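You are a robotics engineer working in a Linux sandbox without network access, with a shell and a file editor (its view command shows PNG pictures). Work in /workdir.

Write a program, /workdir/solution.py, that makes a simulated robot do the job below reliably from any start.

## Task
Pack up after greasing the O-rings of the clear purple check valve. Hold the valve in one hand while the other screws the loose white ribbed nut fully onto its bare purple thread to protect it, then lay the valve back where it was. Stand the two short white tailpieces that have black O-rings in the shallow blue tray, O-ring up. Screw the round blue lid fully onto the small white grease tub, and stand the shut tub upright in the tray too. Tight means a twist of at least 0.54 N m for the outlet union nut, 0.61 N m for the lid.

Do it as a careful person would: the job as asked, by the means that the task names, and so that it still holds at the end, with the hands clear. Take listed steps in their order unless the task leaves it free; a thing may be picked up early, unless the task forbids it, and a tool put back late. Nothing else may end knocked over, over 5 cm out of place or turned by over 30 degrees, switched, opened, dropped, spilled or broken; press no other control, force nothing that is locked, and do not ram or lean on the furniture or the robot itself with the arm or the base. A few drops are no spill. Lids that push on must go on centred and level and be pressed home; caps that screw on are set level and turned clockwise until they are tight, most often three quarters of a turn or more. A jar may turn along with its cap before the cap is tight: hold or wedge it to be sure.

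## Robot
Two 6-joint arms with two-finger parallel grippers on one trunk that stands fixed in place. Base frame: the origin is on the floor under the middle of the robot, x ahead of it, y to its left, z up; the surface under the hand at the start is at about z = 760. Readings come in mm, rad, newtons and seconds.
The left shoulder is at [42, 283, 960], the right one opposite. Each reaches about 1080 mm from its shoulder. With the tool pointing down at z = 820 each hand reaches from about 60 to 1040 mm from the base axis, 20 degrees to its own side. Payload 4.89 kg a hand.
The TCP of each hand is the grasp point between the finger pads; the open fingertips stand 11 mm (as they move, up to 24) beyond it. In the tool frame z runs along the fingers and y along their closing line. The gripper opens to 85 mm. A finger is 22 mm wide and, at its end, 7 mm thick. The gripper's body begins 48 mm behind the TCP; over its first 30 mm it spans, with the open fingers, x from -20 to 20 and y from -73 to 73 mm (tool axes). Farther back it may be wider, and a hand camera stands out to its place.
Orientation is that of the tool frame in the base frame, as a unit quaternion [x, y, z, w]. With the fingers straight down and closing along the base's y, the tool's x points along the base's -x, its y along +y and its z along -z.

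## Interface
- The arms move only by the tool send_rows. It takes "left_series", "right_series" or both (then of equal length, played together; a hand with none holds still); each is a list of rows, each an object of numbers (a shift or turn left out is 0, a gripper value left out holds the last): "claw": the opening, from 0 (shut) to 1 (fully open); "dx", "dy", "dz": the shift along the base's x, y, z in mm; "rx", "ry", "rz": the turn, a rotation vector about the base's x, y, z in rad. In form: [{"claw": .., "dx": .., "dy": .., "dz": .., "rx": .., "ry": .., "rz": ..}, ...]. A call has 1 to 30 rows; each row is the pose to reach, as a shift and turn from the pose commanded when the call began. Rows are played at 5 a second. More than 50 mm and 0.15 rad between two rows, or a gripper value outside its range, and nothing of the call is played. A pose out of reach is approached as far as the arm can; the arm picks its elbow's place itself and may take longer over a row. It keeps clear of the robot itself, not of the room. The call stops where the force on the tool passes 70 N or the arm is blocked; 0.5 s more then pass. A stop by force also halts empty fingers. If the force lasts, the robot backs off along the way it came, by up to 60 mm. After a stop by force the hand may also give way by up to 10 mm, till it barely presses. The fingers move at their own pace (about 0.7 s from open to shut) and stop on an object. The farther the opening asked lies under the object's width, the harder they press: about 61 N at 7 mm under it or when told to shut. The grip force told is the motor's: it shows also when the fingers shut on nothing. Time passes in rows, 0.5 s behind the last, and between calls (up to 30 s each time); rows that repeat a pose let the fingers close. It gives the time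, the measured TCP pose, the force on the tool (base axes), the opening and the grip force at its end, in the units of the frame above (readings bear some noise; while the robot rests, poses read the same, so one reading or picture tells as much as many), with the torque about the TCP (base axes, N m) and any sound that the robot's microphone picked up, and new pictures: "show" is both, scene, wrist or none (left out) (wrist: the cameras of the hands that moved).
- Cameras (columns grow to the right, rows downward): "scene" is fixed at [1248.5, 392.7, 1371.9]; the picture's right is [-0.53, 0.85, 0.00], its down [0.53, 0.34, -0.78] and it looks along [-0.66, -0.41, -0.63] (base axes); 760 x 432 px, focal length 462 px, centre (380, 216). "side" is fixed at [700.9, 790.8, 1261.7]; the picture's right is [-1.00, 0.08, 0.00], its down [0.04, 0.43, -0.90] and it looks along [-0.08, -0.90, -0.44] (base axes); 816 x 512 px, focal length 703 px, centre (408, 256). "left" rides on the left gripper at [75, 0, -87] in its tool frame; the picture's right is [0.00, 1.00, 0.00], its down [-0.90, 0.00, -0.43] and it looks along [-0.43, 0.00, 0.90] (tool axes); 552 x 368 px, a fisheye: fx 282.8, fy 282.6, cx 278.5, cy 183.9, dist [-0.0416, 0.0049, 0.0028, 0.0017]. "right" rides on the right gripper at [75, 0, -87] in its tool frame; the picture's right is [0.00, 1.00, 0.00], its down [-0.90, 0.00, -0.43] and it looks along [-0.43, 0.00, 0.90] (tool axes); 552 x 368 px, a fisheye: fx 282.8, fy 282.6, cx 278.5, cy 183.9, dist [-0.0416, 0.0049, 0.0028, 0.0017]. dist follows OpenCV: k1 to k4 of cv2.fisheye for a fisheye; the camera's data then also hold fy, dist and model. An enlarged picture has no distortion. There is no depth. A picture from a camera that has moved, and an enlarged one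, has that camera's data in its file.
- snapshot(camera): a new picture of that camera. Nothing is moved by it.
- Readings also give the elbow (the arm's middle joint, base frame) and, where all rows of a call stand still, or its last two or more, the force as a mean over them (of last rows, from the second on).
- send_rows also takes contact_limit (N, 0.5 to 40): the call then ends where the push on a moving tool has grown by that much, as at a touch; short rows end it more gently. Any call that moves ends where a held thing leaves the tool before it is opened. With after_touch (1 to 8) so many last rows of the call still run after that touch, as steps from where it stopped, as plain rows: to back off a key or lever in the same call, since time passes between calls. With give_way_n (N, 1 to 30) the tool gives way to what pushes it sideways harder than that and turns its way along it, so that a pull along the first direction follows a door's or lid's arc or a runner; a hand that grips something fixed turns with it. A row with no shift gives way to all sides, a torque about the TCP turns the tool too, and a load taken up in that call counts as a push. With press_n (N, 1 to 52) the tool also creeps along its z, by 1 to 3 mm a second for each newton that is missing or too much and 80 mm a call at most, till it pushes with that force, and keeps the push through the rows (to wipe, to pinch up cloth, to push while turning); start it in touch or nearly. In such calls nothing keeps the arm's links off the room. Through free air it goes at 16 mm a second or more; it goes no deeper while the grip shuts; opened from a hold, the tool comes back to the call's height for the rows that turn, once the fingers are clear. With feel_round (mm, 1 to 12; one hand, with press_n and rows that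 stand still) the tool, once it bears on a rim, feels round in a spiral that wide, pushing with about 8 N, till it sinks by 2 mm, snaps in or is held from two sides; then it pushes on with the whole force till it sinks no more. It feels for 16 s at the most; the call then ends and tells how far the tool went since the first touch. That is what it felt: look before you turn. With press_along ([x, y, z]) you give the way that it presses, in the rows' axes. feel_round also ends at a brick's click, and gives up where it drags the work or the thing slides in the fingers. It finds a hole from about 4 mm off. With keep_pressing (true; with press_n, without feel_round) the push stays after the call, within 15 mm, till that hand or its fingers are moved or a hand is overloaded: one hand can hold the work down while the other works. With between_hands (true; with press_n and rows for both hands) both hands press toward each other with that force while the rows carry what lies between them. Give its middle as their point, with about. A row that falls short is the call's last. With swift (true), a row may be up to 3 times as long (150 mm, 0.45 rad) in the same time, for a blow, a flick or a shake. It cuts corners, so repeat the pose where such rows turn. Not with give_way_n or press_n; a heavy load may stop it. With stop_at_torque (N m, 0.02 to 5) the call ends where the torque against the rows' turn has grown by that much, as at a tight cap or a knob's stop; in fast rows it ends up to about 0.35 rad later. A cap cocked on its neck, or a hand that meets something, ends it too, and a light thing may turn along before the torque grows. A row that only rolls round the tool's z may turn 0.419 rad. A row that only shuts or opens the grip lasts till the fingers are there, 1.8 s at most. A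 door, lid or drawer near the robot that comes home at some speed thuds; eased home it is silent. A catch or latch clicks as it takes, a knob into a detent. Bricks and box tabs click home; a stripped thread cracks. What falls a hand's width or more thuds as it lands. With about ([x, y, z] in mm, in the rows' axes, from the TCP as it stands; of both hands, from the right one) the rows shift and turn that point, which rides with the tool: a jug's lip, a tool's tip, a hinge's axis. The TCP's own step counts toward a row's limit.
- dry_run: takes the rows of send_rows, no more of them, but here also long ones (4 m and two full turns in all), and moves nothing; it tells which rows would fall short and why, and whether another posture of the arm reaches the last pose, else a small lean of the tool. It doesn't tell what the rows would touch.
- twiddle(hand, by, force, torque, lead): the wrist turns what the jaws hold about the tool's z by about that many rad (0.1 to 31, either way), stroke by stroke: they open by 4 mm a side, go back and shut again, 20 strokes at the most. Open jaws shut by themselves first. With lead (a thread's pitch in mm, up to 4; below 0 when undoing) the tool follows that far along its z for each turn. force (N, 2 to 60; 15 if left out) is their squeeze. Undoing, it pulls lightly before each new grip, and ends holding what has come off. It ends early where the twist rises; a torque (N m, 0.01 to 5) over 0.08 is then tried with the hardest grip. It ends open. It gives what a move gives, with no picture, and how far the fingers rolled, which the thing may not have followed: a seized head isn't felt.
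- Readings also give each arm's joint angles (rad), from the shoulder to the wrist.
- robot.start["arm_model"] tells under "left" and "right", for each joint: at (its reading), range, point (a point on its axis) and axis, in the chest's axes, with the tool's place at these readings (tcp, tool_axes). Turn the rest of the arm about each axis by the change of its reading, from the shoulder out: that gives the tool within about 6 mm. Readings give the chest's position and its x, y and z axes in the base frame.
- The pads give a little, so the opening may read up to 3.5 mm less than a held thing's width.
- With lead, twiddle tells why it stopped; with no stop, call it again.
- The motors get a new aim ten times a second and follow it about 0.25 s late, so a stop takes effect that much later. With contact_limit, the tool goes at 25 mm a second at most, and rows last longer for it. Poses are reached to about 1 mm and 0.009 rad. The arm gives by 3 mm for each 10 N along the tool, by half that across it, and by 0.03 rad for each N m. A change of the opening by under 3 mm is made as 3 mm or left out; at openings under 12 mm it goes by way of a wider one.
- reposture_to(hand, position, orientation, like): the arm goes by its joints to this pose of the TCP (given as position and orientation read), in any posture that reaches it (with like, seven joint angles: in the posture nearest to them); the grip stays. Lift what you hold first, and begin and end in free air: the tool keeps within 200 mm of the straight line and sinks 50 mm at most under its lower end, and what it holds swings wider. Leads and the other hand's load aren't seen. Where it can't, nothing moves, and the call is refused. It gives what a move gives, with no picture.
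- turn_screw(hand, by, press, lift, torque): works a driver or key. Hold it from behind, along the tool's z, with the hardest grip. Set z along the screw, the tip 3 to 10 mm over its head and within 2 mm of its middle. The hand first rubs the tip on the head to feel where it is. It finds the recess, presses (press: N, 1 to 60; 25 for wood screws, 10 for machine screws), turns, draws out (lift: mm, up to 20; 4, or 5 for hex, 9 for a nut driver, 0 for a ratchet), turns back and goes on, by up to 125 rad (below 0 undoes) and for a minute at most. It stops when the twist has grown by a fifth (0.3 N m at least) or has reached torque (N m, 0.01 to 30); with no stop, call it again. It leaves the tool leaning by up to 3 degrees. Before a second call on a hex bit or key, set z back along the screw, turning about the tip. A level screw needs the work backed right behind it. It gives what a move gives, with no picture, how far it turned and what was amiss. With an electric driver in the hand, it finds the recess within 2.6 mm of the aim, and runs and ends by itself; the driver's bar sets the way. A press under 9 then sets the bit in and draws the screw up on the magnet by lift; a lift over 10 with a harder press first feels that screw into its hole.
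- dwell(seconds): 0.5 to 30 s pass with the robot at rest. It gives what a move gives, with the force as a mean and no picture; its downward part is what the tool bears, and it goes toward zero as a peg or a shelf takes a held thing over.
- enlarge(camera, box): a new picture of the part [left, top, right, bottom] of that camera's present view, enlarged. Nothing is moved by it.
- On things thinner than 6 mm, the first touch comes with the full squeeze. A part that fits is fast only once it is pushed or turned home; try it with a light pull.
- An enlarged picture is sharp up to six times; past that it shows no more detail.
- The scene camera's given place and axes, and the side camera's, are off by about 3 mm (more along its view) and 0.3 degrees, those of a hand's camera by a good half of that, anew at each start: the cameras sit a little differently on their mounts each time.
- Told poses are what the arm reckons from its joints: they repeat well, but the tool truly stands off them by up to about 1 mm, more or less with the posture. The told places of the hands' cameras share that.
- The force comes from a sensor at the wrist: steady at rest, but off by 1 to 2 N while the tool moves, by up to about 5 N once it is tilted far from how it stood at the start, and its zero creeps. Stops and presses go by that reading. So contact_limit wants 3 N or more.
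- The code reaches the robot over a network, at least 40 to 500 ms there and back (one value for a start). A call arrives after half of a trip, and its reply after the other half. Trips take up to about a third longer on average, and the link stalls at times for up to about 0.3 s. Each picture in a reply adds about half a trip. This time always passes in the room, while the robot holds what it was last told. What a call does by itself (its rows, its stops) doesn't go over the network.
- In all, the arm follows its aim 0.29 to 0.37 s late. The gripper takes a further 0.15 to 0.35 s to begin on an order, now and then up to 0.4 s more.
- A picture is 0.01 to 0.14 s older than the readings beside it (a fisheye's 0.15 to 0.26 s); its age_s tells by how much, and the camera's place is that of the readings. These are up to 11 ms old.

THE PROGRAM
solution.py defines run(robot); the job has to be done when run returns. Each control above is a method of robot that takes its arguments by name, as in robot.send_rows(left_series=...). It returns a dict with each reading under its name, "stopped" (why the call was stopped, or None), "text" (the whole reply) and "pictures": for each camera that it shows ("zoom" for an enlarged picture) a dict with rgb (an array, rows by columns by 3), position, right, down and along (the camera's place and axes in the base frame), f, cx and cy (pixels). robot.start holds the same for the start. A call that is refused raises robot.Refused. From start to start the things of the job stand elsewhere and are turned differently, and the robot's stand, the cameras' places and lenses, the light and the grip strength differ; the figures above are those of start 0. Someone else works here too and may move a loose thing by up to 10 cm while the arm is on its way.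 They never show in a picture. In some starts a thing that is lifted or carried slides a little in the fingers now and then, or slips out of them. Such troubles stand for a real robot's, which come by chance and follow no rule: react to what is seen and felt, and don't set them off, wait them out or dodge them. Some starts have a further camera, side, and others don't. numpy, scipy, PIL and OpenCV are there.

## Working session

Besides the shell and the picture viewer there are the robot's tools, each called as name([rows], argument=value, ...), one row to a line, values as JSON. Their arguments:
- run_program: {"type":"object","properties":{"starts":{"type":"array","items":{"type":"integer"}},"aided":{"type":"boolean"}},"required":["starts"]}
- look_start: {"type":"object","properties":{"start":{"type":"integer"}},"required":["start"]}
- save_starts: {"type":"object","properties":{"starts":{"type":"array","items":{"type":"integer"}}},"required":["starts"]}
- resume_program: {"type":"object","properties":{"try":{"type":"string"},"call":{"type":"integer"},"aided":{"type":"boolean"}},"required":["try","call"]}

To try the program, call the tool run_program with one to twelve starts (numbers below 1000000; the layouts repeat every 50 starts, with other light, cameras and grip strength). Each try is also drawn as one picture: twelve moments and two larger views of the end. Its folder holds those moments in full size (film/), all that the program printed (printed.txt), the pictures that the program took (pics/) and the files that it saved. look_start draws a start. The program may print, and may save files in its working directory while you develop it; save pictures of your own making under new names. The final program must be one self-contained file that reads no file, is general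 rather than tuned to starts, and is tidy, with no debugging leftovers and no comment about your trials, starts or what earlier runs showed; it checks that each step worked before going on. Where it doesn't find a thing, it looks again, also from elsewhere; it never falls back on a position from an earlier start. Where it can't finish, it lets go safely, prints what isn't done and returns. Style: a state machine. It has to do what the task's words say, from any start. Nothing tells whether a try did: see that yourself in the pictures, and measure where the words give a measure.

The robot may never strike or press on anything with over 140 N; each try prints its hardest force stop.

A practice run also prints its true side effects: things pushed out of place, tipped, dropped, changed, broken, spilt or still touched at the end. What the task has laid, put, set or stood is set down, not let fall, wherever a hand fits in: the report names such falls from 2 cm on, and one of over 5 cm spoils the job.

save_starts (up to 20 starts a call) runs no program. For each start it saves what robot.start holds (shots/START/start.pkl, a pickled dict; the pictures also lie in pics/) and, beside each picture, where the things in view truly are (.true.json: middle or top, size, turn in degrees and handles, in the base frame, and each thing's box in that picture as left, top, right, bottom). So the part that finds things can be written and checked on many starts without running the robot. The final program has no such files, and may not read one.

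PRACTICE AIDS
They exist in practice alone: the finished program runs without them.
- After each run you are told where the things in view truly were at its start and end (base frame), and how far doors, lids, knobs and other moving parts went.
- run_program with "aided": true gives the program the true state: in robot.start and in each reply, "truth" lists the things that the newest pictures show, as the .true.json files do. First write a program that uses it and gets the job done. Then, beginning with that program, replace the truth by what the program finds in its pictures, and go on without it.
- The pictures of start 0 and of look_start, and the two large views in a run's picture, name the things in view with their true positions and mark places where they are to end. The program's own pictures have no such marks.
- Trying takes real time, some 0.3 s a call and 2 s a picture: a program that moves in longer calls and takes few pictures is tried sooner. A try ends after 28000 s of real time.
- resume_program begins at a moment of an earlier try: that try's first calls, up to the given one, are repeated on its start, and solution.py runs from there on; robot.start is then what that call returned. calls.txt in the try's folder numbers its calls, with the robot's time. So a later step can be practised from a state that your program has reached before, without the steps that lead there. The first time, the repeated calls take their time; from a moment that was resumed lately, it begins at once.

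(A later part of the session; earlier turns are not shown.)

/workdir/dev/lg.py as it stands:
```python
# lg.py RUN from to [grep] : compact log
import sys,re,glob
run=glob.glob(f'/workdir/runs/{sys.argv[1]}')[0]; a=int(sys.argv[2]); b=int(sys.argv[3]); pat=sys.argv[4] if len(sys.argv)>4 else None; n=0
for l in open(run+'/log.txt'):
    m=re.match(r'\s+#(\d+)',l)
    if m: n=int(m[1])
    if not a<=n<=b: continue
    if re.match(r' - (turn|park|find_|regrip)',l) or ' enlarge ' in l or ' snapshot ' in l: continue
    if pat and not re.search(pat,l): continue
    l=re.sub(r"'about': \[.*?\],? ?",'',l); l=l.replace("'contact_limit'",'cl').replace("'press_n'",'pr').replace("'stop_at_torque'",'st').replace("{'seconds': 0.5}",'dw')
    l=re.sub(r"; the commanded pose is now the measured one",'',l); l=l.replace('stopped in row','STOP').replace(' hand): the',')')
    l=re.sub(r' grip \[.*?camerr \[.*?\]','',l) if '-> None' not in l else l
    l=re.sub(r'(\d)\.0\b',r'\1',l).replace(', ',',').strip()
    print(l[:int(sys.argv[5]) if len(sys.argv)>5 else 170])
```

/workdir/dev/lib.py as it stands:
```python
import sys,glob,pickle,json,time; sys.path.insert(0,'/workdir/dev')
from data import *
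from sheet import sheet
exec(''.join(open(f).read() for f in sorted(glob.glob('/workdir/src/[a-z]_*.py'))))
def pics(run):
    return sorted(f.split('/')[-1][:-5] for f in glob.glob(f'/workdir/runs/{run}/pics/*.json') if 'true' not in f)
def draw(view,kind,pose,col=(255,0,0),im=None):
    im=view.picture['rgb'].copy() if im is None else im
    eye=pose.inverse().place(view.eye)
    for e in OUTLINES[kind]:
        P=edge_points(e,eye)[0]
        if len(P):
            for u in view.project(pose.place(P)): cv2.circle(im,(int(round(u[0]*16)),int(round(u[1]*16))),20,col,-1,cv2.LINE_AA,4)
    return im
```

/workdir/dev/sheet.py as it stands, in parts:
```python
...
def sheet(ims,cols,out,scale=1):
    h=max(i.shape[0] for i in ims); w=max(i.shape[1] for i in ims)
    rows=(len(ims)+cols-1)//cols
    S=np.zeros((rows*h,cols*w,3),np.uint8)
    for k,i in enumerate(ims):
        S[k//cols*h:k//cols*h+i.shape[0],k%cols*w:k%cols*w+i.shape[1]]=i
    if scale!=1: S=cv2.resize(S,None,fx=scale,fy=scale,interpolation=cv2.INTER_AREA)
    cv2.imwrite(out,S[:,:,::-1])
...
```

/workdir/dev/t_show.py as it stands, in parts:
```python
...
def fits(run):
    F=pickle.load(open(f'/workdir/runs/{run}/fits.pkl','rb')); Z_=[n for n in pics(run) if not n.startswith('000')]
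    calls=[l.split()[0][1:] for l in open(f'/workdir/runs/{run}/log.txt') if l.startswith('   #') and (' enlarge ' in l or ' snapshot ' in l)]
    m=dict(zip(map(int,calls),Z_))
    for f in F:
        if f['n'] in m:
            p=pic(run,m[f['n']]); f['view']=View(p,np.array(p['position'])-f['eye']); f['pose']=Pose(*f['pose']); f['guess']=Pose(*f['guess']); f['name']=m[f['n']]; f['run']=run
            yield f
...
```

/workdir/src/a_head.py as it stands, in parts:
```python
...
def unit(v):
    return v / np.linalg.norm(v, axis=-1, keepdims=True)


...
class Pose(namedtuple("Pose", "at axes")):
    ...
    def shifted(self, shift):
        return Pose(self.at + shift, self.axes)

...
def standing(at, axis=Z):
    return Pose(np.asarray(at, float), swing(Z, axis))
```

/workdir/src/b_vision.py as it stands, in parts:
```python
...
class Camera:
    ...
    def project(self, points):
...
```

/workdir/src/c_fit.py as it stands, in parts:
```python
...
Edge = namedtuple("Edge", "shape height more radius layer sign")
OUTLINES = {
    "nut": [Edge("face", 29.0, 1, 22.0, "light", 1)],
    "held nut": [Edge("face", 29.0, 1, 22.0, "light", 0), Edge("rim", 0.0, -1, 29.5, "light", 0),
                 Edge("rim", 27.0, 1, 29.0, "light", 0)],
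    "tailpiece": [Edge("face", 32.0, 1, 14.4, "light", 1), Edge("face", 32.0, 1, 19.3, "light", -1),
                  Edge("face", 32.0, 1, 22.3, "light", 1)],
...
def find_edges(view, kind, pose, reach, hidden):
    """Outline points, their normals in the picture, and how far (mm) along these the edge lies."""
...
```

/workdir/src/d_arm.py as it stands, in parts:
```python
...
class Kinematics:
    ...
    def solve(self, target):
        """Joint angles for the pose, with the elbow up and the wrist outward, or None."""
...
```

```bash
cd /workdir && python dev/lg.py 008_start2 60 170 | grep -v "L n=0\|MEASURE tailp"
```

```text
#60 t=175.8 R n=11 {pr: 6,st: 0.2} p=[577,3.4,1044.2] F=[-1.3,0,4.1] T=[-0.02,-0.02,0.07] o=61.7 g=58.3 j6=2.854
depth 14.90 roll 2.85 -> False
#61 t=177.7 R n=2  p=[577.3,3.5,1041.8] F=[-0.2,0,0.6] T=[0.01,-0.02,-0.01] o=73.2 g=0 j6=2.85
#62 t=181.7 R n=15  p=[577.6,3.6,1041.5] F=[0.1,0,-0.2] T=[-0.01,0.02,-0.01] o=73.2 g=0.1 j6=-2.847
#63 t=183.3 R n=3  p=[577.5,3.7,1043.5] F=[0.6,-0.1,-0.4] T=[0.02,0.09,-0.03] o=73.2 g=0 j6=-2.845
#64 t=185.9 R n=2  p=[577.3,3.9,1044] F=[-0.1,0.3,0.4] T=[0.12,0.11,0.03] o=62.4 g=59 j6=-2.845
depth 15.70 roll -2.85 grip [0.24,0,22.63] z [0.003,0.001,-1] camerr [-0.4,-0.77,0] -> None
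#65 t=194.2 R n=30 {pr: 6,st: 0.2} p=[577.6,4,1042.7] F=[0.1,-0.2,6.2] T=[-0.02,0.36,0.06] o=61.9 g=58.9 j6=-1.859
depth 16.20 roll -1.86 -> False
#66 t=202.1 R n=30 {pr: 6,st: 0.2} p=[577.7,3.8,1042] F=[-0.1,0.8,7.1] T=[-0.21,-0.02,-0.01] o=61.9 g=58.6 j6=-0.871
depth 16.90 roll -0.87 -> False
#67 t=209.1 R n=30 {pr: 6,st: 0.2} p=[577.8,3.9,1041.3] F=[0.5,-1.2,8] T=[-0.23,0.03,0.04] o=61.9 g=58.1 j6=0.112
depth 17.40 roll 0.11 -> False
#68 t=216.5 R n=30 {pr: 6,st: 0.2} p=[577.5,3.4,1034.9] F=[-0.1,0.6,6.1] T=[-0.25,0.33,0.05] o=61.9 g=58.6 j6=1.105
~ clear check valve [577,4,969] yaw 63 tilt 2 in left [19.3,-0.1,-0.6] in right [0.2,-0.6,65.9]
~ outlet union nut [577,3,1030] yaw 87 tilt 2 in left [-41.7,-0.1,-0.2] in right [0.1,-0.7,4.9]
depth 24.00 roll 1.10 -> False
#69 t=220 R n=30 {pr: 6,st: 0.2} p=[577.3,3.3,1035.1] F=[0.6,-0.1,1.8] T=[-0.02,0.41,-0.24] o=61.9 g=58.6 j6=1.473 ['STOP 13 (right) torque grew by the amount asked']
depth 24.10 roll 1.47 -> True
depth 24.10 roll 1.47 grip [0.24,0,22.63] z [0.003,0.001,-1] camerr [-0.4,-0.77,0] -> None
- tighten  #69
#70 t=221.4 R n=0 dw p=[577.5,3.5,1034.8] F=[1.5,0.1,1.1] T=[0.03,0.46,-0.16] o=61.9 g=57.8 j6=1.47
#71 t=222.8 R n=2 {} p=[577.3,3.3,1034.6] F=[0.3,-0.3,0.2] T=[0.1,0.4,0.35] o=61.9 g=58 j6=1.51
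depth 24.10 roll 1.51 -> False
#72 t=224.2 R n=0 dw p=[577.3,3.3,1035] F=[-0.5,0.2,0.2] T=[0,0,0.32] o=61.9 g=57.9 j6=1.513
#73 t=225.6 R n=2 {} p=[577.1,3.2,1034.9] F=[-1,0.5,0.3] T=[-0.15,-0.17,0.41] o=61.9 g=58.1 j6=1.543
depth 24.20 roll 1.54 -> False
#74 t=227.1 R n=0 dw p=[577.2,3.1,1034.7] F=[0,-1,0.5] T=[-0.04,0.18,0.12] o=61.9 g=58.2 j6=1.546
#75 t=228.5 R n=2 {} p=[577,3.1,1034.6] F=[0,0.8,-0.6] T=[-0.26,-0.18,0.28] o=61.9 g=58 j6=1.585
depth 24.10 roll 1.58 -> False
#76 t=229.8 R n=0 dw p=[577,3,1034.6] F=[-0.9,0.7,0.5] T=[-0.19,-0.42,0.39] o=61.9 g=57.9 j6=1.588
#77 t=231.2 R n=1 {} p=[576.8,3.2,1034.5] F=[-0.8,0.4,0.2] T=[-0.08,-0.18,0.51] o=61.9 g=58.1 j6=1.611
depth 24.40 roll 1.61 -> False
#78 t=232.6 R n=0 dw p=[576.8,3.2,1034.7] F=[0.9,-1.4,2.4] T=[0.08,0.38,0.29] o=61.9 g=58 j6=1.616
#79 t=234 R n=2 {} p=[576.9,3.2,1034.8] F=[-1.2,-0.2,0.2] T=[-0.09,-0.24,0.6] o=61.9 g=58.4 j6=1.648
depth 24.40 roll 1.65 -> False
#80 t=235.4 R n=0 dw p=[576.9,3.2,1034.8] F=[-1.1,0.2,0.3] T=[-0.22,-0.45,0.43] o=61.9 g=58.1 j6=1.653
#81 t=236.6 R n=1 {} p=[576.9,3.2,1034.8] F=[0.1,-1.2,2] T=[0.07,0.34,0.53] o=61.9 g=58.1 j6=1.672
depth 24.40 roll 1.67 -> False
#82 t=238 R n=0 dw p=[576.8,3.2,1034.9] F=[-1,0.1,-0.1] T=[-0.15,-0.44,0.54] o=61.9 g=57.7 j6=1.676
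#83 t=239.2 R n=1 {} p=[577.3,3.4,1034.7] F=[-1.9,-0.8,0.3] T=[-0.19,-0.36,0.39] o=61.9 g=58.4 j6=1.686
depth 24.40 roll 1.69 -> False
#84 t=240.6 R n=0 dw p=[577.1,3.3,1034.7] F=[-1.9,0.3,0.6] T=[-0.29,-0.36,0.33] o=61.9 g=58.4 j6=1.691
#85 t=242.1 R n=2 {} p=[577.3,2.9,1034.8] F=[-1.4,-1.3,1.3] T=[0.01,0.29,0.58] o=61.9 g=58.1 j6=1.716
depth 24.30 roll 1.72 -> False
#86 t=243.4 R n=0 dw p=[577.1,3.1,1034.5] F=[-1.2,0.8,0.4] T=[0.16,0.4,0.54] o=61.9 g=57.9 j6=1.721
#87 t=244.7 R n=1 {} p=[576.8,3.1,1034.3] F=[-0.3,0.1,1] T=[-0.03,0.39,0.61] o=61.9 g=58.1 j6=1.738
depth 24.29 roll 1.74 -> False
#88 t=246.1 R n=0 dw p=[576.6,3.6,1034.8] F=[-0.3,1.3,-0.7] T=[-0.23,-0.24,0.54] o=61.9 g=57.8 j6=1.742
#89 t=247.4 R n=1 {} p=[576.5,3.5,1034.8] F=[-0.8,-0.9,-0.1] T=[0.09,0.21,0.75] o=61.9 g=58 j6=1.758
depth 24.30 roll 1.76 -> False
#90 t=248.8 R n=0 dw p=[576.5,3.4,1034.6] F=[-0.9,-1.2,0.4] T=[0.09,0.14,0.62] o=61.9 g=58.1 j6=1.761
#91 t=250 R n=1 {} p=[576.8,3.5,1034.6] F=[-1.2,-1.1,0.1] T=[0.04,0.24,0.76] o=61.9 g=57.8 j6=1.775
depth 24.30 roll 1.77 -> False
#92 t=251.4 R n=0 dw p=[576.7,3.4,1034.8] F=[-1.5,-0.6,-0.2] T=[-0.18,-0.25,0.7] o=61.9 g=58.4 j6=1.78
#93 t=252.7 R n=1 {} p=[576.8,3.5,1034.4] F=[-2.1,-2.1,-0.1] T=[0.09,0.16,0.79] o=61.9 g=57.8 j6=1.798
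depth 24.30 roll 1.80 -> False
#94 t=254.1 R n=0 dw p=[576.8,3.6,1034.4] F=[-2.1,-1.8,0.4] T=[0.12,0.19,0.76] o=61.9 g=58 j6=1.801
#95 t=255.2 R n=1 {} p=[576.6,3.4,1034.8] F=[-1.7,-0.4,0.5] T=[-0.19,-0.14,0.78] o=61.9 g=57.6 j6=1.813
depth 24.30 roll 1.81 -> False
#96 t=256.7 R n=0 dw p=[576.7,3.4,1034.7] F=[-1,-1.3,0.1] T=[0.05,0.3,0.56] o=61.9 g=58.1 j6=1.817
#97 t=257.9 R n=1 {} p=[576.7,3.4,1034.4] F=[-2,-1.6,0.4] T=[-0.01,0.19,0.85] o=61.9 g=58.1 j6=1.831
depth 24.30 roll 1.83 -> False
#98 t=259.2 R n=0 dw p=[576.8,3.5,1034.4] F=[-1.7,-2.1,0.9] T=[0.05,0.21,0.65] o=61.9 g=58.3 j6=1.834
#99 t=260.5 R n=1 {} p=[576.5,3.3,1034.8] F=[-1.1,-1.3,0] T=[0.03,0.18,0.87] o=61.9 g=57.7 j6=1.854
depth 24.30 roll 1.85 -> False
#100 t=261.9 R n=0 dw p=[576.6,3.4,1034.7] F=[-1.4,-0.8,0.1] T=[-0.1,-0.12,0.71] o=61.9 g=58.1 j6=1.855
#101 t=263.1 R n=1 {} p=[576.3,3.2,1034.5] F=[-1,-1.2,0.4] T=[-0.09,0.09,0.9] o=61.9 g=58.3 j6=1.873
depth 24.40 roll 1.87 -> False
#102 t=264.4 R n=0 dw p=[576.8,3.5,1034.3] F=[-1.4,-1.7,0.3] T=[0,0.24,0.8] o=61.9 g=57.2 j6=1.873
depth 24.30 roll 1.87 -> True
#103 t=266.2 R n=2  p=[576.8,3.6,1035.3] F=[0.2,0.2,0.4] T=[-0.03,0.04,-0.02] o=73.2 g=0 j6=1.901
#104 t=267.6 R n=2  p=[576.8,3.3,1094.7] F=[0.1,0.3,-0.2] T=[-0.05,0.02,-0.02] o=73.2 g=0 j6=1.901
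#105 t=270.8 R n=11  p=[470.3,-330.1,1040.1] F=[0.3,0.4,-0.1] T=[-0.08,0.03,-0.02] o=85.2 g=0 j6=-0.11
== lay_valve  #105
#106 t=275 L n=16  p=[670.8,-81,930] F=[0.1,-0.2,-2.2] T=[0.04,-0.03,0] o=60.5 g=57.8 j6=0.881
~ clear check valve [652,-88,932] yaw 111 tilt 91 in left [20.1,0.2,-2]
~ outlet union nut [710,-66,931] yaw 111 tilt 91 in left [-42,-0,-1]
- set_down ['left',''] #106
#107 t=276.9 L n=4  p=[671.3,-81.8,835.8] F=[0,-0.3,-1.8] T=[0.06,-0.05,-0.01] o=60.5 g=57.2 j6=0.883
~ clear check valve [653,-89,837] yaw 111 tilt 91 in left [19.7,-0.2,-1.2]
~ outlet union nut [710,-67,836] yaw 111 tilt 91 in left [-41.4,-0,-0.2]
#108 t=280.3 L n=12 {cl: 4} p=[671.6,-81.9,795.4] F=[0.6,-0.8,-1.7] T=[0.11,0.06,0] o=60.5 g=57.8 j6=0.883
~ clear check valve [653,-89,797] yaw 111 tilt 91 in left [19.9,0,-1.6]
~ outlet union nut [710,-67,796] yaw 111 tilt 91 in left [-41.2,0.2,-0.6]
#109 t=282.5 L n=10 {cl: 4} p=[671.7,-81.6,791.1] F=[0.4,0,-0.8] T=[0,-0.06,-0.01] o=60.5 g=57.3 j6=0.883 ["STOP 6 (left) force on the tool changed by as much as was aske
~ clear check valve [653,-89,793] yaw 111 tilt 91 in left [20.1,-0.2,-1.9]
~ outlet union nut [711,-67,792] yaw 111 tilt 91 in left [-41.9,-0.4,-0.8]
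#110 t=284.3 L n=2  p=[671.7,-81.6,791.2] F=[0.8,0,0.3] T=[0.02,0.1,0] o=71.3 g=0.1 j6=0.883
~ clear check valve [653,-89,791] yaw 111 tilt 90 in left [20.1,-0.2,0.2]
#111 t=285.7 L n=2  p=[671,-81.4,854] F=[0.2,0.3,0] T=[-0.04,0.02,-0.01] o=71.3 g=0 j6=0.883
#112 t=289.5 L n=13  p=[469.7,330,1039.8] F=[0.8,-0.1,0.4] T=[0.04,0.1,0.01] o=85.2 g=0 j6=-0.11
== stow  #112
- take ['left','tailpiece',0.1] #112
#113 t=294.4 L n=14  p=[674.1,70.2,884.9] F=[0.3,0.1,0.7] T=[-0.01,0.03,0] o=65.3 g=0 j6=1.604
#115 t=296.9 L n=4  p=[671.9,65.9,828.4] F=[-0.5,0,0.5] T=[0,-0.08,0.01] o=65.3 g=0.1 j6=1.6
#117 t=300.3 L n=9 {cl: 5} p=[671.1,66.4,798.8] F=[0.4,-0.3,0.6] T=[0.05,0.06,-0.01] o=65.3 g=0 j6=1.602
#118 t=302.3 L n=2  p=[671.1,66.4,799.1] F=[0.4,-0.4,0.6] T=[0.08,0.04,-0.01] o=49.2 g=59.1 j6=1.602
~ inlet tailpiece [670,64,776] yaw 45 tilt 0 in left [0.3,0.3,23.2]
#119 t=303.6 L n=1  p=[670.9,66.4,827.9] F=[-0.1,0,-0.5] T=[-0.01,0,-0.01] o=49.2 g=58.8 j6=1.602
~ inlet tailpiece [670,64,805] yaw 45 tilt 0 in left [0.2,0.2,23]
#120 t=307.6 L n=14  p=[868.2,96.2,910.1] F=[-0.3,0.3,0.2] T=[-0.05,-0.06,0.01] o=49.2 g=58.6 j6=0.812
~ inlet tailpiece [866,95,887] yaw 5 tilt 0 in left [0.1,0.3,23.2]
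MEASURE tray guess [881,37.6,760] -> [881.31,35,760.17] z [0,0,1] yaw 136.6 support 0.92 TRUE [881,34,764] yaw -43 tilt None
- set_down ['left',''] #121
#122 t=310 L n=3  p=[864,89.8,848.4] F=[-0.1,-0.2,0.2] T=[0.04,-0.01,0] o=49.2 g=59.1 j6=0.82
~ inlet tailpiece [862,88,825] yaw 5 tilt 0 in left [0.3,-0.3,23.5]
#123 t=313.4 L n=12 {cl: 4} p=[863.4,91.4,807.9] F=[-0.5,0.8,0.6] T=[-0.1,-0.1,0.01] o=49.2 g=58.7 j6=0.82
~ inlet tailpiece [861,90,785] yaw 5 tilt 0 in left [0.4,0,23.1]
#124 t=316.1 L n=10 {cl: 4} p=[864.1,90.4,800] F=[0.1,-0.3,1.4] T=[0.05,0.04,0] o=49.2 g=58.3 j6=0.82 ["STOP 10 (left) force on the tool changed by as much as was asked; 
~ inlet tailpiece [862,89,781] yaw 5 tilt 1 in left [0.7,0,19.2]
#125 t=318 L n=2  p=[864.1,90.4,800] F=[-0.3,0,0.7] T=[0.01,-0.05,0] o=60.7 g=0 j6=0.82
#126 t=319.2 L n=1  p=[863.8,90.4,828.4] F=[-0.7,-0.3,0.2] T=[0.03,-0.11,0] o=60.7 g=0.1 j6=0.822
== stow  #126
#127 t=323.1 L n=14  p=[469.6,330.1,1039.8] F=[-0.1,-1,0.5] T=[0.15,-0.02,-0.02] o=85.2 g=0.1 j6=-0.117
- take ['right','tailpiece',0.21] #127
#128 t=328.3 R n=15  p=[785.9,-232.4,885] F=[-0.1,0.2,-0.1] T=[0,-0.02,-0.01] o=65.3 g=0.1 j6=1.566
#130 t=330.8 R n=4  p=[785.2,-222.1,829.5] F=[0.4,0.8,0.2] T=[-0.1,0.02,0.01] o=65.3 g=0 j6=1.58
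#132 t=334.2 R n=9 {cl: 5} p=[784.6,-221.5,799.8] F=[0.3,0.4,0.6] T=[-0.07,0.03,0.02] o=65.3 g=0 j6=1.58
#133 t=336.9 R n=2  p=[784.5,-221.5,799.9] F=[0.3,0.4,0.5] T=[-0.07,0.04,0.02] o=49.2 g=59.5 j6=1.58
#134 t=338.1 R n=1  p=[784.8,-221.6,828.4] F=[0.1,0.3,-0.5] T=[-0.03,0,0.01] o=49.2 g=59.7 j6=1.58
~ outlet tailpiece [784,-219,805] yaw 45 tilt 0 in right [-2.3,-0.8,23.4]
#135 t=341.9 R n=13  p=[838.8,18.4,909.6] F=[0.2,0.2,0.2] T=[-0.02,0.04,0.01] o=49.2 g=59.4 j6=2.604
~ outlet tailpiece [840,20,886] yaw 5 tilt 1 in right [-3,0,23.5]
MEASURE tray guess [881.3,35,760] -> [880.44,35.01,755.37] z [0,0,1] yaw 136.8 support 0.88 TRUE [880,35,764] yaw -43 tilt None
- set_down ['right',''] #136
#137 t=344.3 R n=3  p=[845.7,27.4,849.4] F=[0.1,0.5,0.4] T=[-0.09,0.01,0] o=49.2 g=59.2 j6=2.613
~ outlet tailpiece [847,29,826] yaw 5 tilt 0 in right [-2.8,-0.1,23.3]
#138 t=347.7 R n=12 {cl: 4} p=[846.8,28.1,809.2] F=[0.1,0.3,-0.1] T=[-0.03,0.01,0.04] o=49.2 g=59.5 j6=2.613
~ outlet tailpiece [848,30,785] yaw 5 tilt 0 in right [-2.8,-0.4,24.1]
#139 t=350 R n=10 {cl: 4} p=[846.2,28.2,803.8] F=[0.5,0.7,0.7] T=[-0.06,0.04,0.04] o=49.2 g=59.1 j6=2.613 ["STOP 7 (right) force on the tool changed by as much as was ask
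~ outlet tailpiece [848,30,780] yaw 5 tilt 0 in right [-2.4,0.1,23.8]
#140 t=351.8 R n=2  p=[846.2,28,803.8] F=[0.5,0.3,0.1] T=[-0.05,0.08,0.03] o=60.7 g=0 j6=2.613
#141 t=353 R n=1  p=[845.8,27.9,832.4] F=[-0.2,0.3,0] T=[-0.06,-0.04,0] o=60.7 g=0.1 j6=2.613
== take_lid  #141
#142 t=357.8 R n=19  p=[469.5,-329.3,1040.3] F=[-0.1,0.2,0.1] T=[-0.03,-0.02,-0.01] o=85.2 g=0.1 j6=-0.113
- take ['left','lid'] #142
#143 t=360.9 L n=10  p=[549.3,86.4,885] F=[-0.1,-0.5,0.9] T=[0.06,0.01,0] o=70.3 g=0 j6=-0.223
MEASURE lid guess [550,86,760] -> [552.81,86.71,762.51] z [0,0,1] yaw 0 support 0.99 TRUE [552,85,767] yaw 45 tilt 0
#145 t=363.3 L n=4  p=[553.4,86.7,809] F=[-0.6,-0.4,1.3] T=[0.06,-0.08,0.01] o=70.3 g=0 j6=-0.237
MEASURE lid guess [552.8,86.7,760] -> [552.98,87.07,762.11] z [0,0,1] yaw 0 support 0.99 TRUE [552,85,767] yaw 45 tilt 0
#147 t=366.5 L n=8 {cl: 5} p=[553.4,86.6,782.5] F=[0,-0.3,1.1] T=[0.04,0,0.01] o=70.3 g=0 j6=-0.229
#148 t=369.2 L n=2  p=[553,87.3,782.7] F=[0.4,-0.7,0.4] T=[0.09,0.04,0.01] o=53.3 g=58.7 j6=-0.229
~ lid [552,87,768] yaw 45 tilt 0 in left [0.7,-0.8,14.7]
#149 t=370.4 L n=1  p=[553.1,87.2,809.7] F=[-0.2,-0.7,-0.4] T=[0.11,-0.02,-0.02] o=53.3 g=58.3 j6=-0.229
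~ lid [553,87,794] yaw 45 tilt 0 in left [0,-0.2,15.7]
== set_lid  #149
#150 t=373.7 L n=11  p=[455.9,-46.4,873.1] F=[0.3,-0.9,0.2] T=[0.12,0.04,-0.02] o=53.3 g=58.9 j6=-0.255
~ lid [455,-46,858] yaw 28 tilt 0 in left [0.8,-0.5,15.1]
FIT open tub guess [410,12,760] -> [410.05,13.78,760.25] z [0,0,1] support 1.00 TRUE [408,12,781] yaw -31 tilt 0
#152 t=380.9 L n=28  p=[364,70.3,872.6] F=[0.1,-0.8,0.1] T=[0.11,0.01,0] o=53.3 g=58.8 j6=2.803
~ lid [364,70,857] yaw -152 tilt 0 in left [0.3,0.2,15.6]
FIT open tub guess [410,12,760] -> [408.06,10.77,760.34] z [0,0,1] support 1.00 TRUE [408,12,781] yaw -31 tilt 0
depth -46.56 roll -2.80 grip [-0.07,0,22.7] z [-0.002,0.001,-1] camerr [0.56,1.71,0] -> None
- set_cap  #153
HELD lid guess [363.9,70.4,849.9] -> [365.13,69.98,850.77] z [0.008,-0.01,1] support 0.91 TRUE [364,70,857] yaw -152 tilt 0
depth -47.43 roll -2.80 grip [1,-0.7,21.82] z [0.011,0.001,-1] camerr [0.56,1.71,0] -> None
#155 t=383.9 L n=4  p=[407.5,12.7,854.7] F=[-0.2,-0.6,0.5] T=[0.08,-0.01,-0.01] o=53.3 g=59.3 j6=2.85
~ lid [408,12,839] yaw -152 tilt 1 in left [0.7,0,15.7]
#156 t=385.6 L n=3  p=[407.5,12.8,831.3] F=[0,-0.5,0.9] T=[0.07,0,0] o=53.3 g=59.2 j6=2.848
~ lid [408,12,816] yaw -152 tilt 1 in left [0.7,0.1,15.3]
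#157 t=386.9 R n=0 dw p=[469.9,-329.1,1040.3] F=[0.4,0.5,0.1] T=[-0.05,0.05,-0.01] o=85.2 g=0.1 j6=-0.108
#158 t=390.3 L n=14 {cl: 4} p=[408.2,12.9,817.3] F=[-0.4,-0.2,0.9] T=[0.03,-0.05,0] o=53.3 g=58.8 j6=2.85 ["STOP 12 (left) force on the tool changed by as much as was ask
~ lid [408,12,802] yaw -152 tilt 1 in left [0.4,0.7,15.3]
depth 7.86 roll -2.85 -> True
#159 t=395.3 L n=20 {pr: 20,st: 0.4} p=[412.6,11.4,815.3] F=[-0.8,2.2,18.3] T=[0,-0.14,0.05] o=53.3 g=58.8 j6=0.047
~ grease tub [412,12,781] yaw -38 tilt 0 in left [0.8,0.2,34.3]
~ lid [412,12,800] yaw 47 tilt 0 in left [0.8,0.2,15.3]
depth 9.87 roll -0.05 -> False
#160 t=400.3 L n=20 {pr: 20,st: 0.4} p=[408.3,10.3,814.5] F=[-3.8,-3.1,19.6] T=[0.35,0.49,0.15] o=53.3 g=59.2 j6=-2.738
~ grease tub [409,10,782] yaw -108 tilt 0 in left [0.1,-0.1,32.5]
~ lid [409,10,799] yaw -113 tilt 0 in left [0.4,0,15.5]
depth 10.65 roll 2.74 -> False
== hold_tub  #160
#161 t=407.1 L n=29  p=[629.8,61.2,1023.7] F=[-0.2,-0.5,-0.9] T=[0.08,-0.03,0] o=53.3 g=59.1 j6=-0.016
~ grease tub [629,61,991] yaw 63 tilt 0 in left [0.4,-0.4,32.7]
~ lid [629,61,1009] yaw 58 tilt 0 in left [0.6,-0.5,14.7]
! hold_tub: the left hand did not get to [ 630.   60. 1032.]: None
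```

```bash
cd /workdir && python dev/lg.py 008_start0 38 48 | grep -v "L n=0" | cut -c1-150; python dev/lg.py 008_start0 62 90 "^   #|~" | cut -c1-130; for s in 1 2 3 4 5; do python dev/lg.py 008_start$s 0 999 "HELD|FIT valve|~ outlet union nut.*in right" | head -9 | grep -B1 "HELD\|FIT" | grep -v "^--" | cut -c1-150 | tail -4; done
```

```text
FIT valve end guess [612.2,36.8,980.1] -> [614.48,37.24,980.95] z [0.004,-0,1] support 0.89 TRUE [612,37,979] yaw 56 tilt 1
depth -47.07 roll -2.82 grip [0.27,0,22.2] z [0.003,-0.004,-1] camerr [0.74,-0.46,0] -> None
- set_cap  #38
HELD held nut guess [539.6,21.8,1091.3] -> [538.73,20.44,1085.93] z [-0.072,-0.018,0.997] support 0.78 TRUE [539,21,1105] yaw -146 tilt 0
depth -41.70 roll -2.82 grip [-0.92,1.15,27.56] z [-0.073,-0.004,-0.997] camerr [0.74,-0.46,0] -> None
#40 t=84.2 R n=4  p=[616.7,37.1,1101.2] F=[-0.2,0.4,-0.5] T=[-0.08,-0.04,0.01] o=62.8 g=59.9 j6=-2.861
~ outlet union nut [616,37,1094] yaw -145 tilt 5 in right [-0.2,-0,7.2]
#41 t=85.7 R n=3  p=[618.1,40.2,1077.1] F=[0,-0.4,0.5] T=[0.05,-0.03,0.02] o=62.8 g=59.5 j6=-2.861
~ outlet union nut [617,40,1069] yaw -145 tilt 5 in right [-0.5,0,8.2]
#42 t=87.2 R n=3  p=[617.7,38.6,1077.8] F=[-0.3,-0.1,0] T=[0,-0.04,0.02] o=62.8 g=59.6 j6=-2.862
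~ outlet union nut [617,38,1070] yaw -145 tilt 5 in right [-0.2,0.5,7.8]
#43 t=88.7 R n=3  p=[618,38.7,1077.3] F=[0.4,0.1,0] T=[-0.01,0.05,0.02] o=62.8 g=59.6 j6=-2.861
#44 t=89.8 R n=0 dw p=[617.9,38.7,1077.3] F=[0.2,-0.2,0.2] T=[0.02,0.01,0.02] o=62.8 g=59.8 j6=-2.861
#45 t=93.2 R n=13 {cl: 4} p=[617.5,39.1,1062.9] F=[-0.1,0.2,1.4] T=[-0.06,-0.02,0.02] o=62.8 g=60 j6=-2.859 ["STOP 13 (right) force on the tool change
~ outlet union nut [617,39,1055] yaw -145 tilt 4 in left [-65.7,3.9,2.8] in right [0.1,0,7.9]
depth 7.56 roll -2.86 -> True
== screw_nut  #45
- run_down  #45
#46 t=100.1 R n=30 {pr: 6,st: 0.2} p=[612.1,39.7,1059.2] F=[-0.1,0.8,4] T=[-0.03,-0.14,0.06] o=62.8 g=58.9 j6=1.379
~ outlet union nut [612,39,1052] yaw -26 tilt 7 in left [-63.7,1.1,-1.8] in right [0.1,-0.5,7.2]
depth 10.26 roll 1.38 -> False
#47 t=103.2 R n=11 {pr: 6,st: 0.2} p=[615.8,40.2,1058.4] F=[-1.3,-2.4,5.1] T=[0.1,-0.08,0.07] o=62.8 g=59.2 j6=2.829
~ outlet union nut [615,40,1051] yaw -110 tilt 7 in left [-62.6,2.4,0.8] in right [-0.2,-0.4,7.4]
depth 11.18 roll 2.83 -> False
#48 t=104.9 R n=2  p=[615.9,40.3,1056.3] F=[0,-0.3,0.3] T=[0.04,-0.01,0.02] o=74 g=0 j6=2.831
~ outlet union nut [614,37,1049] yaw -104 tilt 1 in left [-60.1,0.5,1.4] in right [-3.2,0.9,7.5]
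#62 t=165.3 R n=30 {pr: 6,st: 0.2} p=[614.8,37.7,1047.4] F=[-1.8,2.6,6.4] T=[-0.06,-0.13,-0.01] o=62.5 g=59 j6=1.904
#63 t=172 R n=29 {pr: 6,st: 0.2} p=[615,37.2,1047] F=[0.1,2.4,3.8] T=[-0.17,-0.45,0.07] o=62.5 g=59.2 j6=2.843
#64 t=173.6 R n=2  p=[615.5,36.4,1044.2] F=[-0.2,0.7,0.3] T=[-0.11,-0.03,0.03] o=73.6 g=0.1 j6=2.843
#65 t=177.6 R n=15  p=[615.4,36.7,1043.9] F=[-0.3,-0.1,0] T=[0,-0.04,0.02] o=73.6 g=0 j6=-2.841
#66 t=179.1 R n=3  p=[614.5,36.5,1046.5] F=[-0.5,0.4,-0.2] T=[-0.07,-0.06,0.01] o=73.6 g=0 j6=-2.841
#67 t=180.6 R n=3  p=[614,37.4,1045.6] F=[-0.5,0.4,0.1] T=[-0.07,-0.07,0.02] o=73.6 g=0.1 j6=-2.831
#68 t=182.1 R n=3  p=[614.8,36.5,1045.5] F=[-0.7,-0.1,0.1] T=[-0.01,-0.1,0.02] o=73.6 g=0.1 j6=-2.836
#69 t=184 R n=2  p=[614.7,36.9,1046] F=[-0.5,0.2,1.1] T=[0.03,-0.04,0.04] o=63.2 g=59.2 j6=-2.838
#70 t=190.8 R n=30 {pr: 6,st: 0.2} p=[614.6,36.2,1044.3] F=[-0.9,1.4,4.7] T=[-0.23,0.11,0.08] o=62.8 g=58.1 j6=-1.85
#71 t=197.7 R n=30 {pr: 6,st: 0.2} p=[614.6,36.6,1043.3] F=[-1.5,-0.3,6.1] T=[-0.11,0.46,0.09] o=62.8 g=57.5 j6=-0.86
#72 t=204.6 R n=30 {pr: 6,st: 0.2} p=[614.3,36.5,1042.8] F=[-2.6,2.6,3.7] T=[0.28,0.1,0.06] o=62.8 g=57.2 j6=0.131
#73 t=211.4 R n=30 {pr: 6,st: 0.2} p=[614.5,36.6,1041.7] F=[-1.9,2.6,6.7] T=[-0.1,-0.08,0.02] o=62.8 g=56.6 j6=1.114
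#74 t=218.5 R n=30 {pr: 6,st: 0.2} p=[614.6,36.5,1041.4] F=[-2.3,3.3,5.4] T=[-0.2,-0.3,0.01] o=62.8 g=57 j6=2.103
#75 t=224 R n=23 {pr: 6,st: 0.2} p=[614.7,36.9,1040.8] F=[-1.4,1.6,6.6] T=[0.03,0.29,0.04] o=62.8 g=56.3 j6=2.852
#76 t=225.7 R n=2  p=[615.2,36.3,1037.7] F=[-0.2,-0.4,0.3] T=[0.03,-0.02,0.02] o=73.6 g=0 j6=2.854
#77 t=229.5 R n=15  p=[615.2,36.5,1038] F=[-0.6,-0.1,-0.2] T=[0.01,-0.08,0.01] o=73.6 g=0.1 j6=-2.847
#78 t=231 R n=3  p=[615,36.4,1041] F=[-0.2,0.5,-0.1] T=[-0.07,-0.03,-0.01] o=73.6 g=0 j6=-2.854
#79 t=232.6 R n=3  p=[615.1,36.4,1040.9] F=[-0.2,0.3,-0.3] T=[-0.05,-0.01,0] o=73.6 g=0 j6=-2.845
#80 t=234.1 R n=3  p=[616,36.9,1040.2] F=[-0.6,0,-0.5] T=[-0.02,-0.07,-0.01] o=73.6 g=0.1 j6=-2.841
#81 t=236.5 R n=2  p=[616,37.3,1040.7] F=[0.3,-0.3,0.7] T=[0.33,0.37,0.06] o=62.8 g=59.7 j6=-2.843
#82 t=243.3 R n=30 {pr: 6,st: 0.2} p=[615.5,35.9,1039.3] F=[-2.6,-0.1,5.7] T=[-0.11,-0.31,0.04] o=62.8 g=60 j6=-1.857
~ outlet union nut [614,37,1038] yaw -64 tilt 1 in left [-50.1,0.3,1.3] in right [-1.8,0.3,1.3]
#83 t=250.2 R n=30 {pr: 6,st: 0.2} p=[614.9,35.9,1038.3] F=[-4.7,-1.5,5.5] T=[-0.16,0.06,0.08] o=62.8 g=60.6 j6=-0.873
#84 t=257.1 R n=30 {pr: 6,st: 0.2} p=[614.3,36.7,1037.6] F=[-4.8,-2.5,6.2] T=[0.31,0.23,0.06] o=62.8 g=59.7 j6=0.119
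#85 t=264 R n=30 {pr: 6,st: 0.2} p=[614.2,37.9,1037.2] F=[-4.5,-0.1,4.8] T=[-0.21,-0.24,0.08] o=62.8 g=60 j6=1.114
FIT valve end guess [610.7,34.4,979.7] -> [608.74,35.64,982.06] z [0.001,-0.003,1] support 0.88 TRUE [611,34,980] yaw 57 tilt 4
~ outlet union nut [539,20,1105] yaw -146 tilt 0 in right [2.2,-0.5,7.7]
FIT valve end guess [610.7,34.4,979.8] -> [608.28,36.82,981.9] z [-0,-0.002,1] support 0.85 TRUE [611,34,980] yaw 57 tilt 4
HELD held nut guess [537.8,19.3,1090.6] -> [537.76,20,1085.9] z [-0.071,-0.017,0.997] support 0.76 TRUE [539,20,1105] yaw -146 tilt 0
FIT valve end guess [577.3,3.4,979.7] -> [577.79,3.09,974.26] z [0.004,-0.005,1] support 0.89 TRUE [577,3,977] yaw 56 tilt 1
~ outlet union nut [503,-12,1104] yaw -145 tilt 0 in right [-0.1,0.9,8.4]
FIT valve end guess [577.3,3.4,979.7] -> [576.7,4.45,974.67] z [0.004,-0.005,1] support 0.88 TRUE [577,3,977] yaw 56 tilt 1
HELD held nut guess [503,-11,1090.7] -> [502.45,-11.31,1088.4] z [0.175,0.039,0.984] support 0.72 TRUE [503,-12,1104] yaw -145 tilt 0
FIT valve end guess [614.3,34.8,979.4] -> [614.57,37.56,973.56] z [0.005,-0.001,1] support 0.88 TRUE [614,35,976] yaw 55 tilt 1
~ outlet union nut [544,20,1105] yaw -145 tilt 0 in right [2.5,-0.4,8.3]
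FIT valve end guess [614.3,34.8,979.4] -> [612.6,33.66,973.53] z [0.006,-0.002,1] support 0.90 TRUE [614,35,976] yaw 55 tilt 1
HELD held nut guess [541.9,19.2,1090.9] -> [545.03,21.19,1090.04] z [0.188,0.04,0.981] support 0.71 TRUE [544,20,1105] yaw -145 tilt 0
~ outlet union nut [714,83,1095] yaw 27 tilt 1 in right [2.9,0.4,17.2]
FIT valve end guess [645.4,72,979.8] -> [646.98,71.86,978.76] z [0.007,-0.002,1] support 0.92 TRUE [647,71,980] yaw 56 tilt 2
FIT valve end guess [611,38.6,979.3] -> [613.68,37.09,979.14] z [0.011,-0.008,1] support 0.88 TRUE [611,38,978] yaw 56 tilt 1
~ outlet union nut [541,23,1104] yaw -145 tilt 0 in right [1.4,-0.1,8.7]
FIT valve end guess [610.8,38.7,979.3] -> [612.64,38.44,979.12] z [0.01,-0.006,1] support 0.88 TRUE [611,38,978] yaw 56 tilt 1
HELD held nut guess [539.4,22.5,1090.1] -> [541.37,22.63,1083.58] z [-0.07,-0.018,0.997] support 0.76 TRUE [541,23,1104] yaw -145 tilt 0
```

```bash
cd /workdir/dev && python t_show.py "008_*" "held nut" 530
```

```text
7
```

View /workdir/view/a.png

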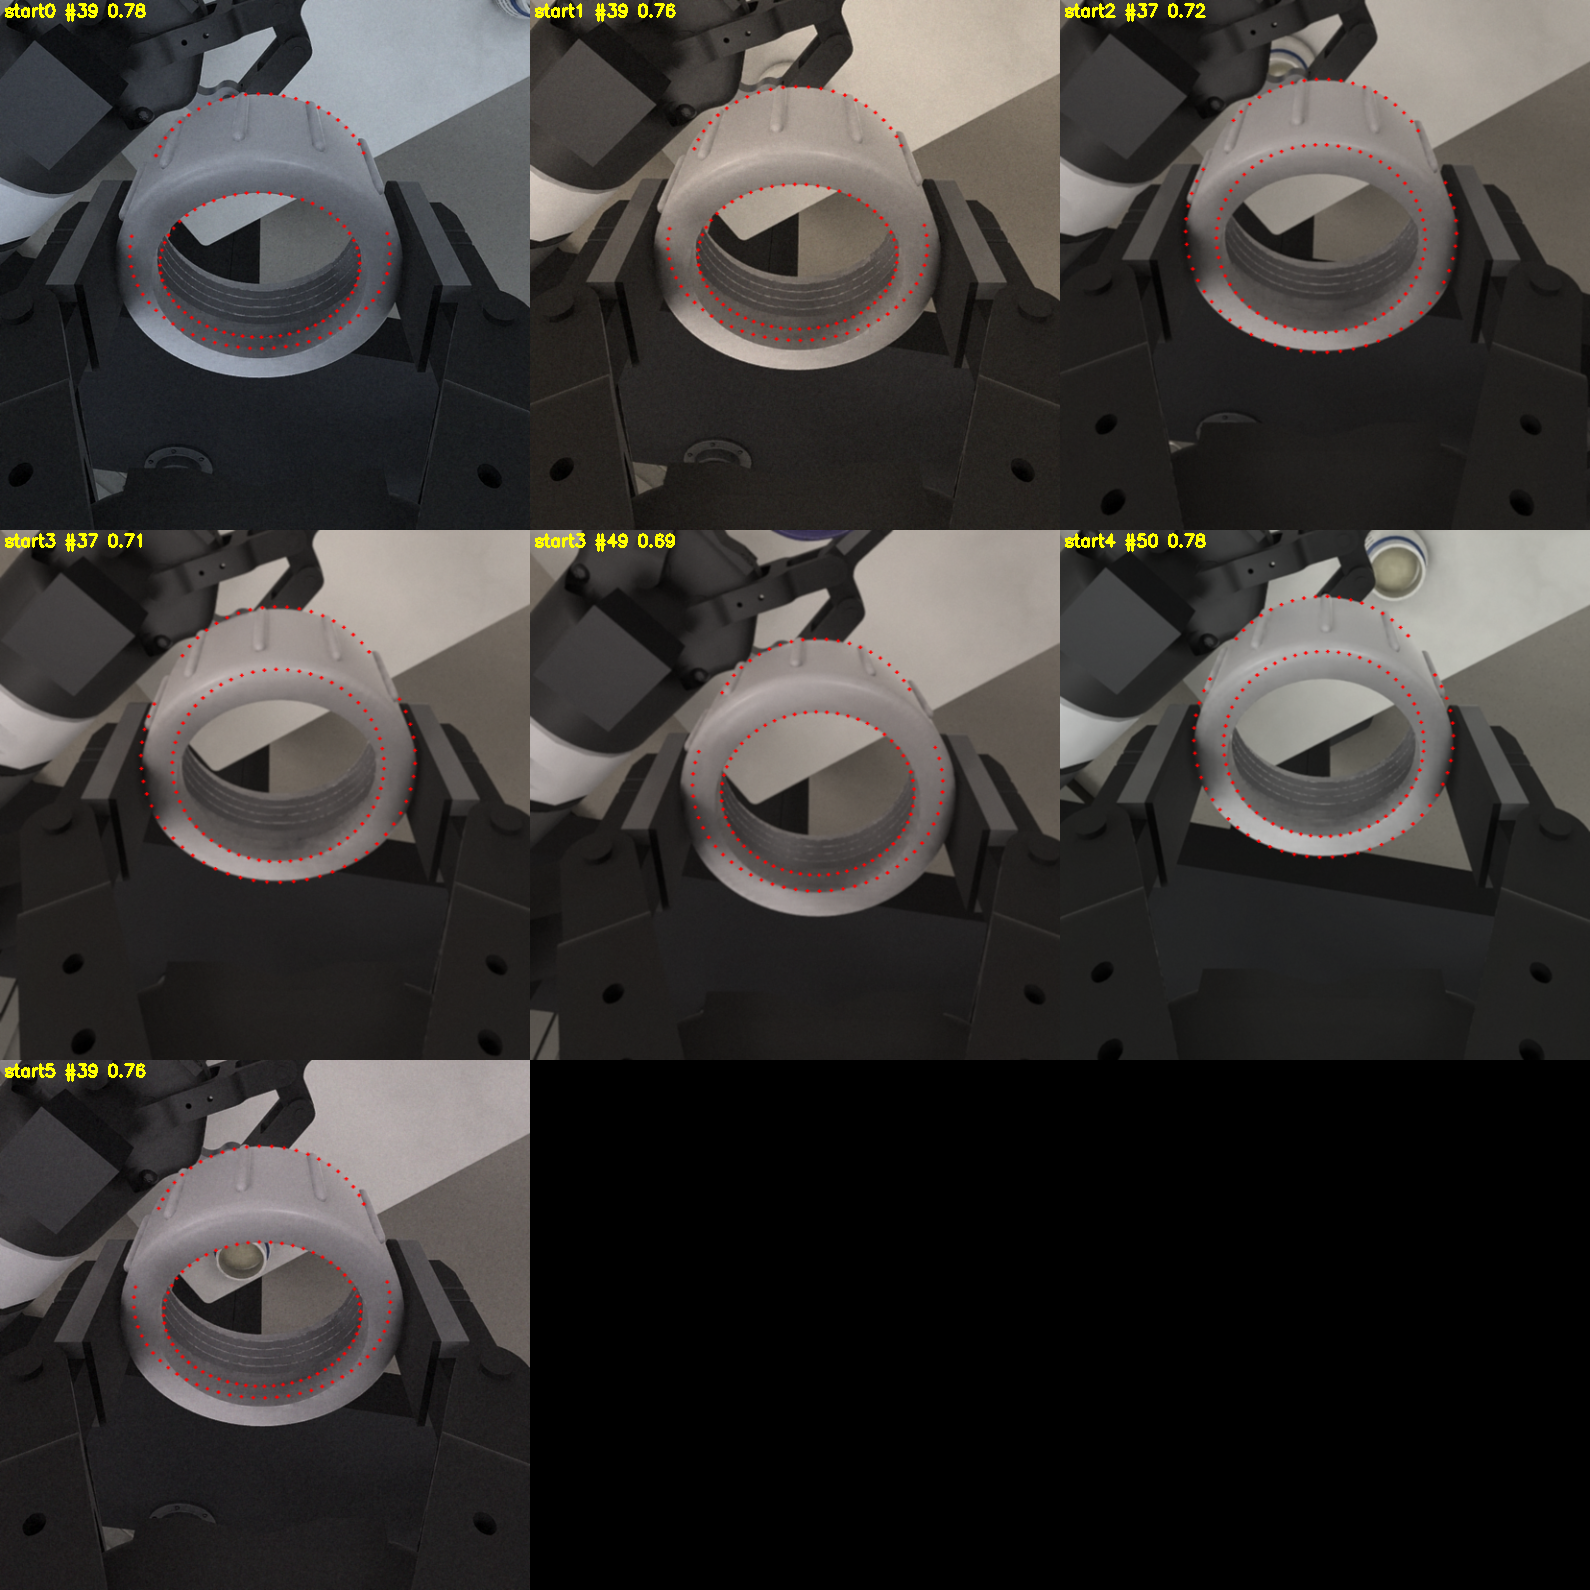

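```bash
cd /workdir/dev && cat > t_calib.py <<'EOF'
# joint calibration of an outline against truth: calib(kind, runs, edges, free)
from t_show import *
from scipy.optimize import least_squares
NAME={'valve end':('clear check valve',0),'valve':('clear check valve',0),'nut':('outlet union nut',14.5),'held nut':('outlet union nut',14.5),'lid':('lid',7.5),'open tub':('grease tub',21.5),'tub':('grease tub',21.5)}
def load(pats,kind,held=None):
    out=[]
    for pat in pats:
        for run in sorted(r.split('/')[-1] for r in glob.glob(f'/workdir/runs/{pat}')):
            for f in fits(run):
                if f['kind']==kind and (held is None or bool(f.get('held'))==held):
                    n,h=NAME[kind]; t=f['truth'].get(n)
                    if t and t['tilt']<=1:
                        f['true']=standing(np.array(t['centre'])-h*Z); out.append(f)
    return out
def calib(kind,F,edges,free,reaches=(3,2,1.2,0.8,0.6),show=True):
    edges=list(edges); off=np.zeros((len(F),3))
    for reach in reaches:
        rows=[]
        for i,f in enumerate(F):
            pose=f['true'].shifted(off[i]); v=f['view']
            for k,e in enumerate(edges):
                OUTLINES['_']=[e]
                try: w,a,o=find_edges(v,'_',pose,reach,None)
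                except ValueError: continue
                ok=~np.isnan(o); w,a,o=w[ok],a[ok],o[ok]
                if not len(w): continue
                px=v.project(w); rad=unit((w-pose.at)*[1,1,0])
                S=np.stack([np.sum((v.project(w+1e-3*m)-px)*a,1)/1e-3 for m in (X,Y,Z,rad)],1)
                J=np.zeros((len(w),3*len(F)+2*len(edges))); J[:,3*i:3*i+3]=S[:,:3]; J[:,3*len(F)+2*k]=S[:,2]; J[:,3*len(F)+2*k+1]=S[:,3]
                rows.append((J,o,np.full(len(o),k)))
        J,o,K=[np.concatenate(c) for c in zip(*rows)]
        prior=np.r_[np.full(3*len(F),1/1.2),np.array([[1/3 if 'h' in fr else 1e3,1/3 if 'r' in fr else 1e3] for fr in free]).ravel()]
        x0=np.r_[off.ravel(),np.zeros(2*len(edges))]; d=np.zeros(J.shape[1])
        for _ in range(10):
            w=1/0.25**2/(1+((o-J@d)/(0.35*reach))**2)**2
            d=np.linalg.solve(J.T@(J*w[:,None])+np.diag(prior**2),J.T@(w*o)-prior**2*x0)
        off+=d[:3*len(F)].reshape(-1,3); de=d[3*len(F):].reshape(-1,2)
        edges=[e._replace(height=round(e.height+a,2),radius=round(e.radius+b,2)) for e,(a,b) in zip(edges,de)]
    res=o-J@d
    for k,e in enumerate(edges): print(tuple(map(lambda v:float(v) if isinstance(v,np.floating) else v,e)),'n',(K==k).sum(),'in.3',np.mean(np.abs(res[K==k])<0.3).round(2),'mad',np.median(np.abs(res[K==k])).round(3))
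    print('offset mean',off.mean(0).round(2),'sd',off.std(0).round(2))
    OUTLINES['_']=edges
    if show: sheet([cv2.resize(draw(f['view'],'_',f['true'].shifted(o_)),(530,530),interpolation=cv2.INTER_AREA) for f,o_ in list(zip(F,off))[:3]],3,'/workdir/view/a.png')
    return edges,off
EOF
python - <<'EOF'
import sys; sys.path.insert(0,'/workdir/dev')
from t_calib import *
F=load(['007_start2','008_*'],'held nut'); print(len(F))
E=[Edge("face",29.0,1,21.5,"light",0),Edge("rim",0.0,-1,29.5,"light",0),Edge("rim",28.0,1,28.0,"light",-1)]
e,off=calib('held nut',F,E,['hr','r','hr']); print(off.round(1))
EOF
```

```text
7
('face', 28.52, 1, 22.05, 'light', 0) n 405 in.3 0.91 mad 0.062
('rim', -0.0, -1, 30.3, 'light', 0) n 122 in.3 0.78 mad 0.095
('rim', 28.16, 1, 29.29, 'light', -1) n 232 in.3 0.91 mad 0.056
offset mean [ 0.35  0.35 -0.24] sd [0.91 0.45 2.19]
[[-0.9  0.8 -2.7]
 [ 0.6 -0.3  2.6]
 [-0.2  0.2  2.6]
 [-0.8  0.6 -2.5]
 [ 0.7  0.9 -2.1]
 [ 1.5  0.4 -1. ]
 [ 1.4 -0.3  1.3]]
```

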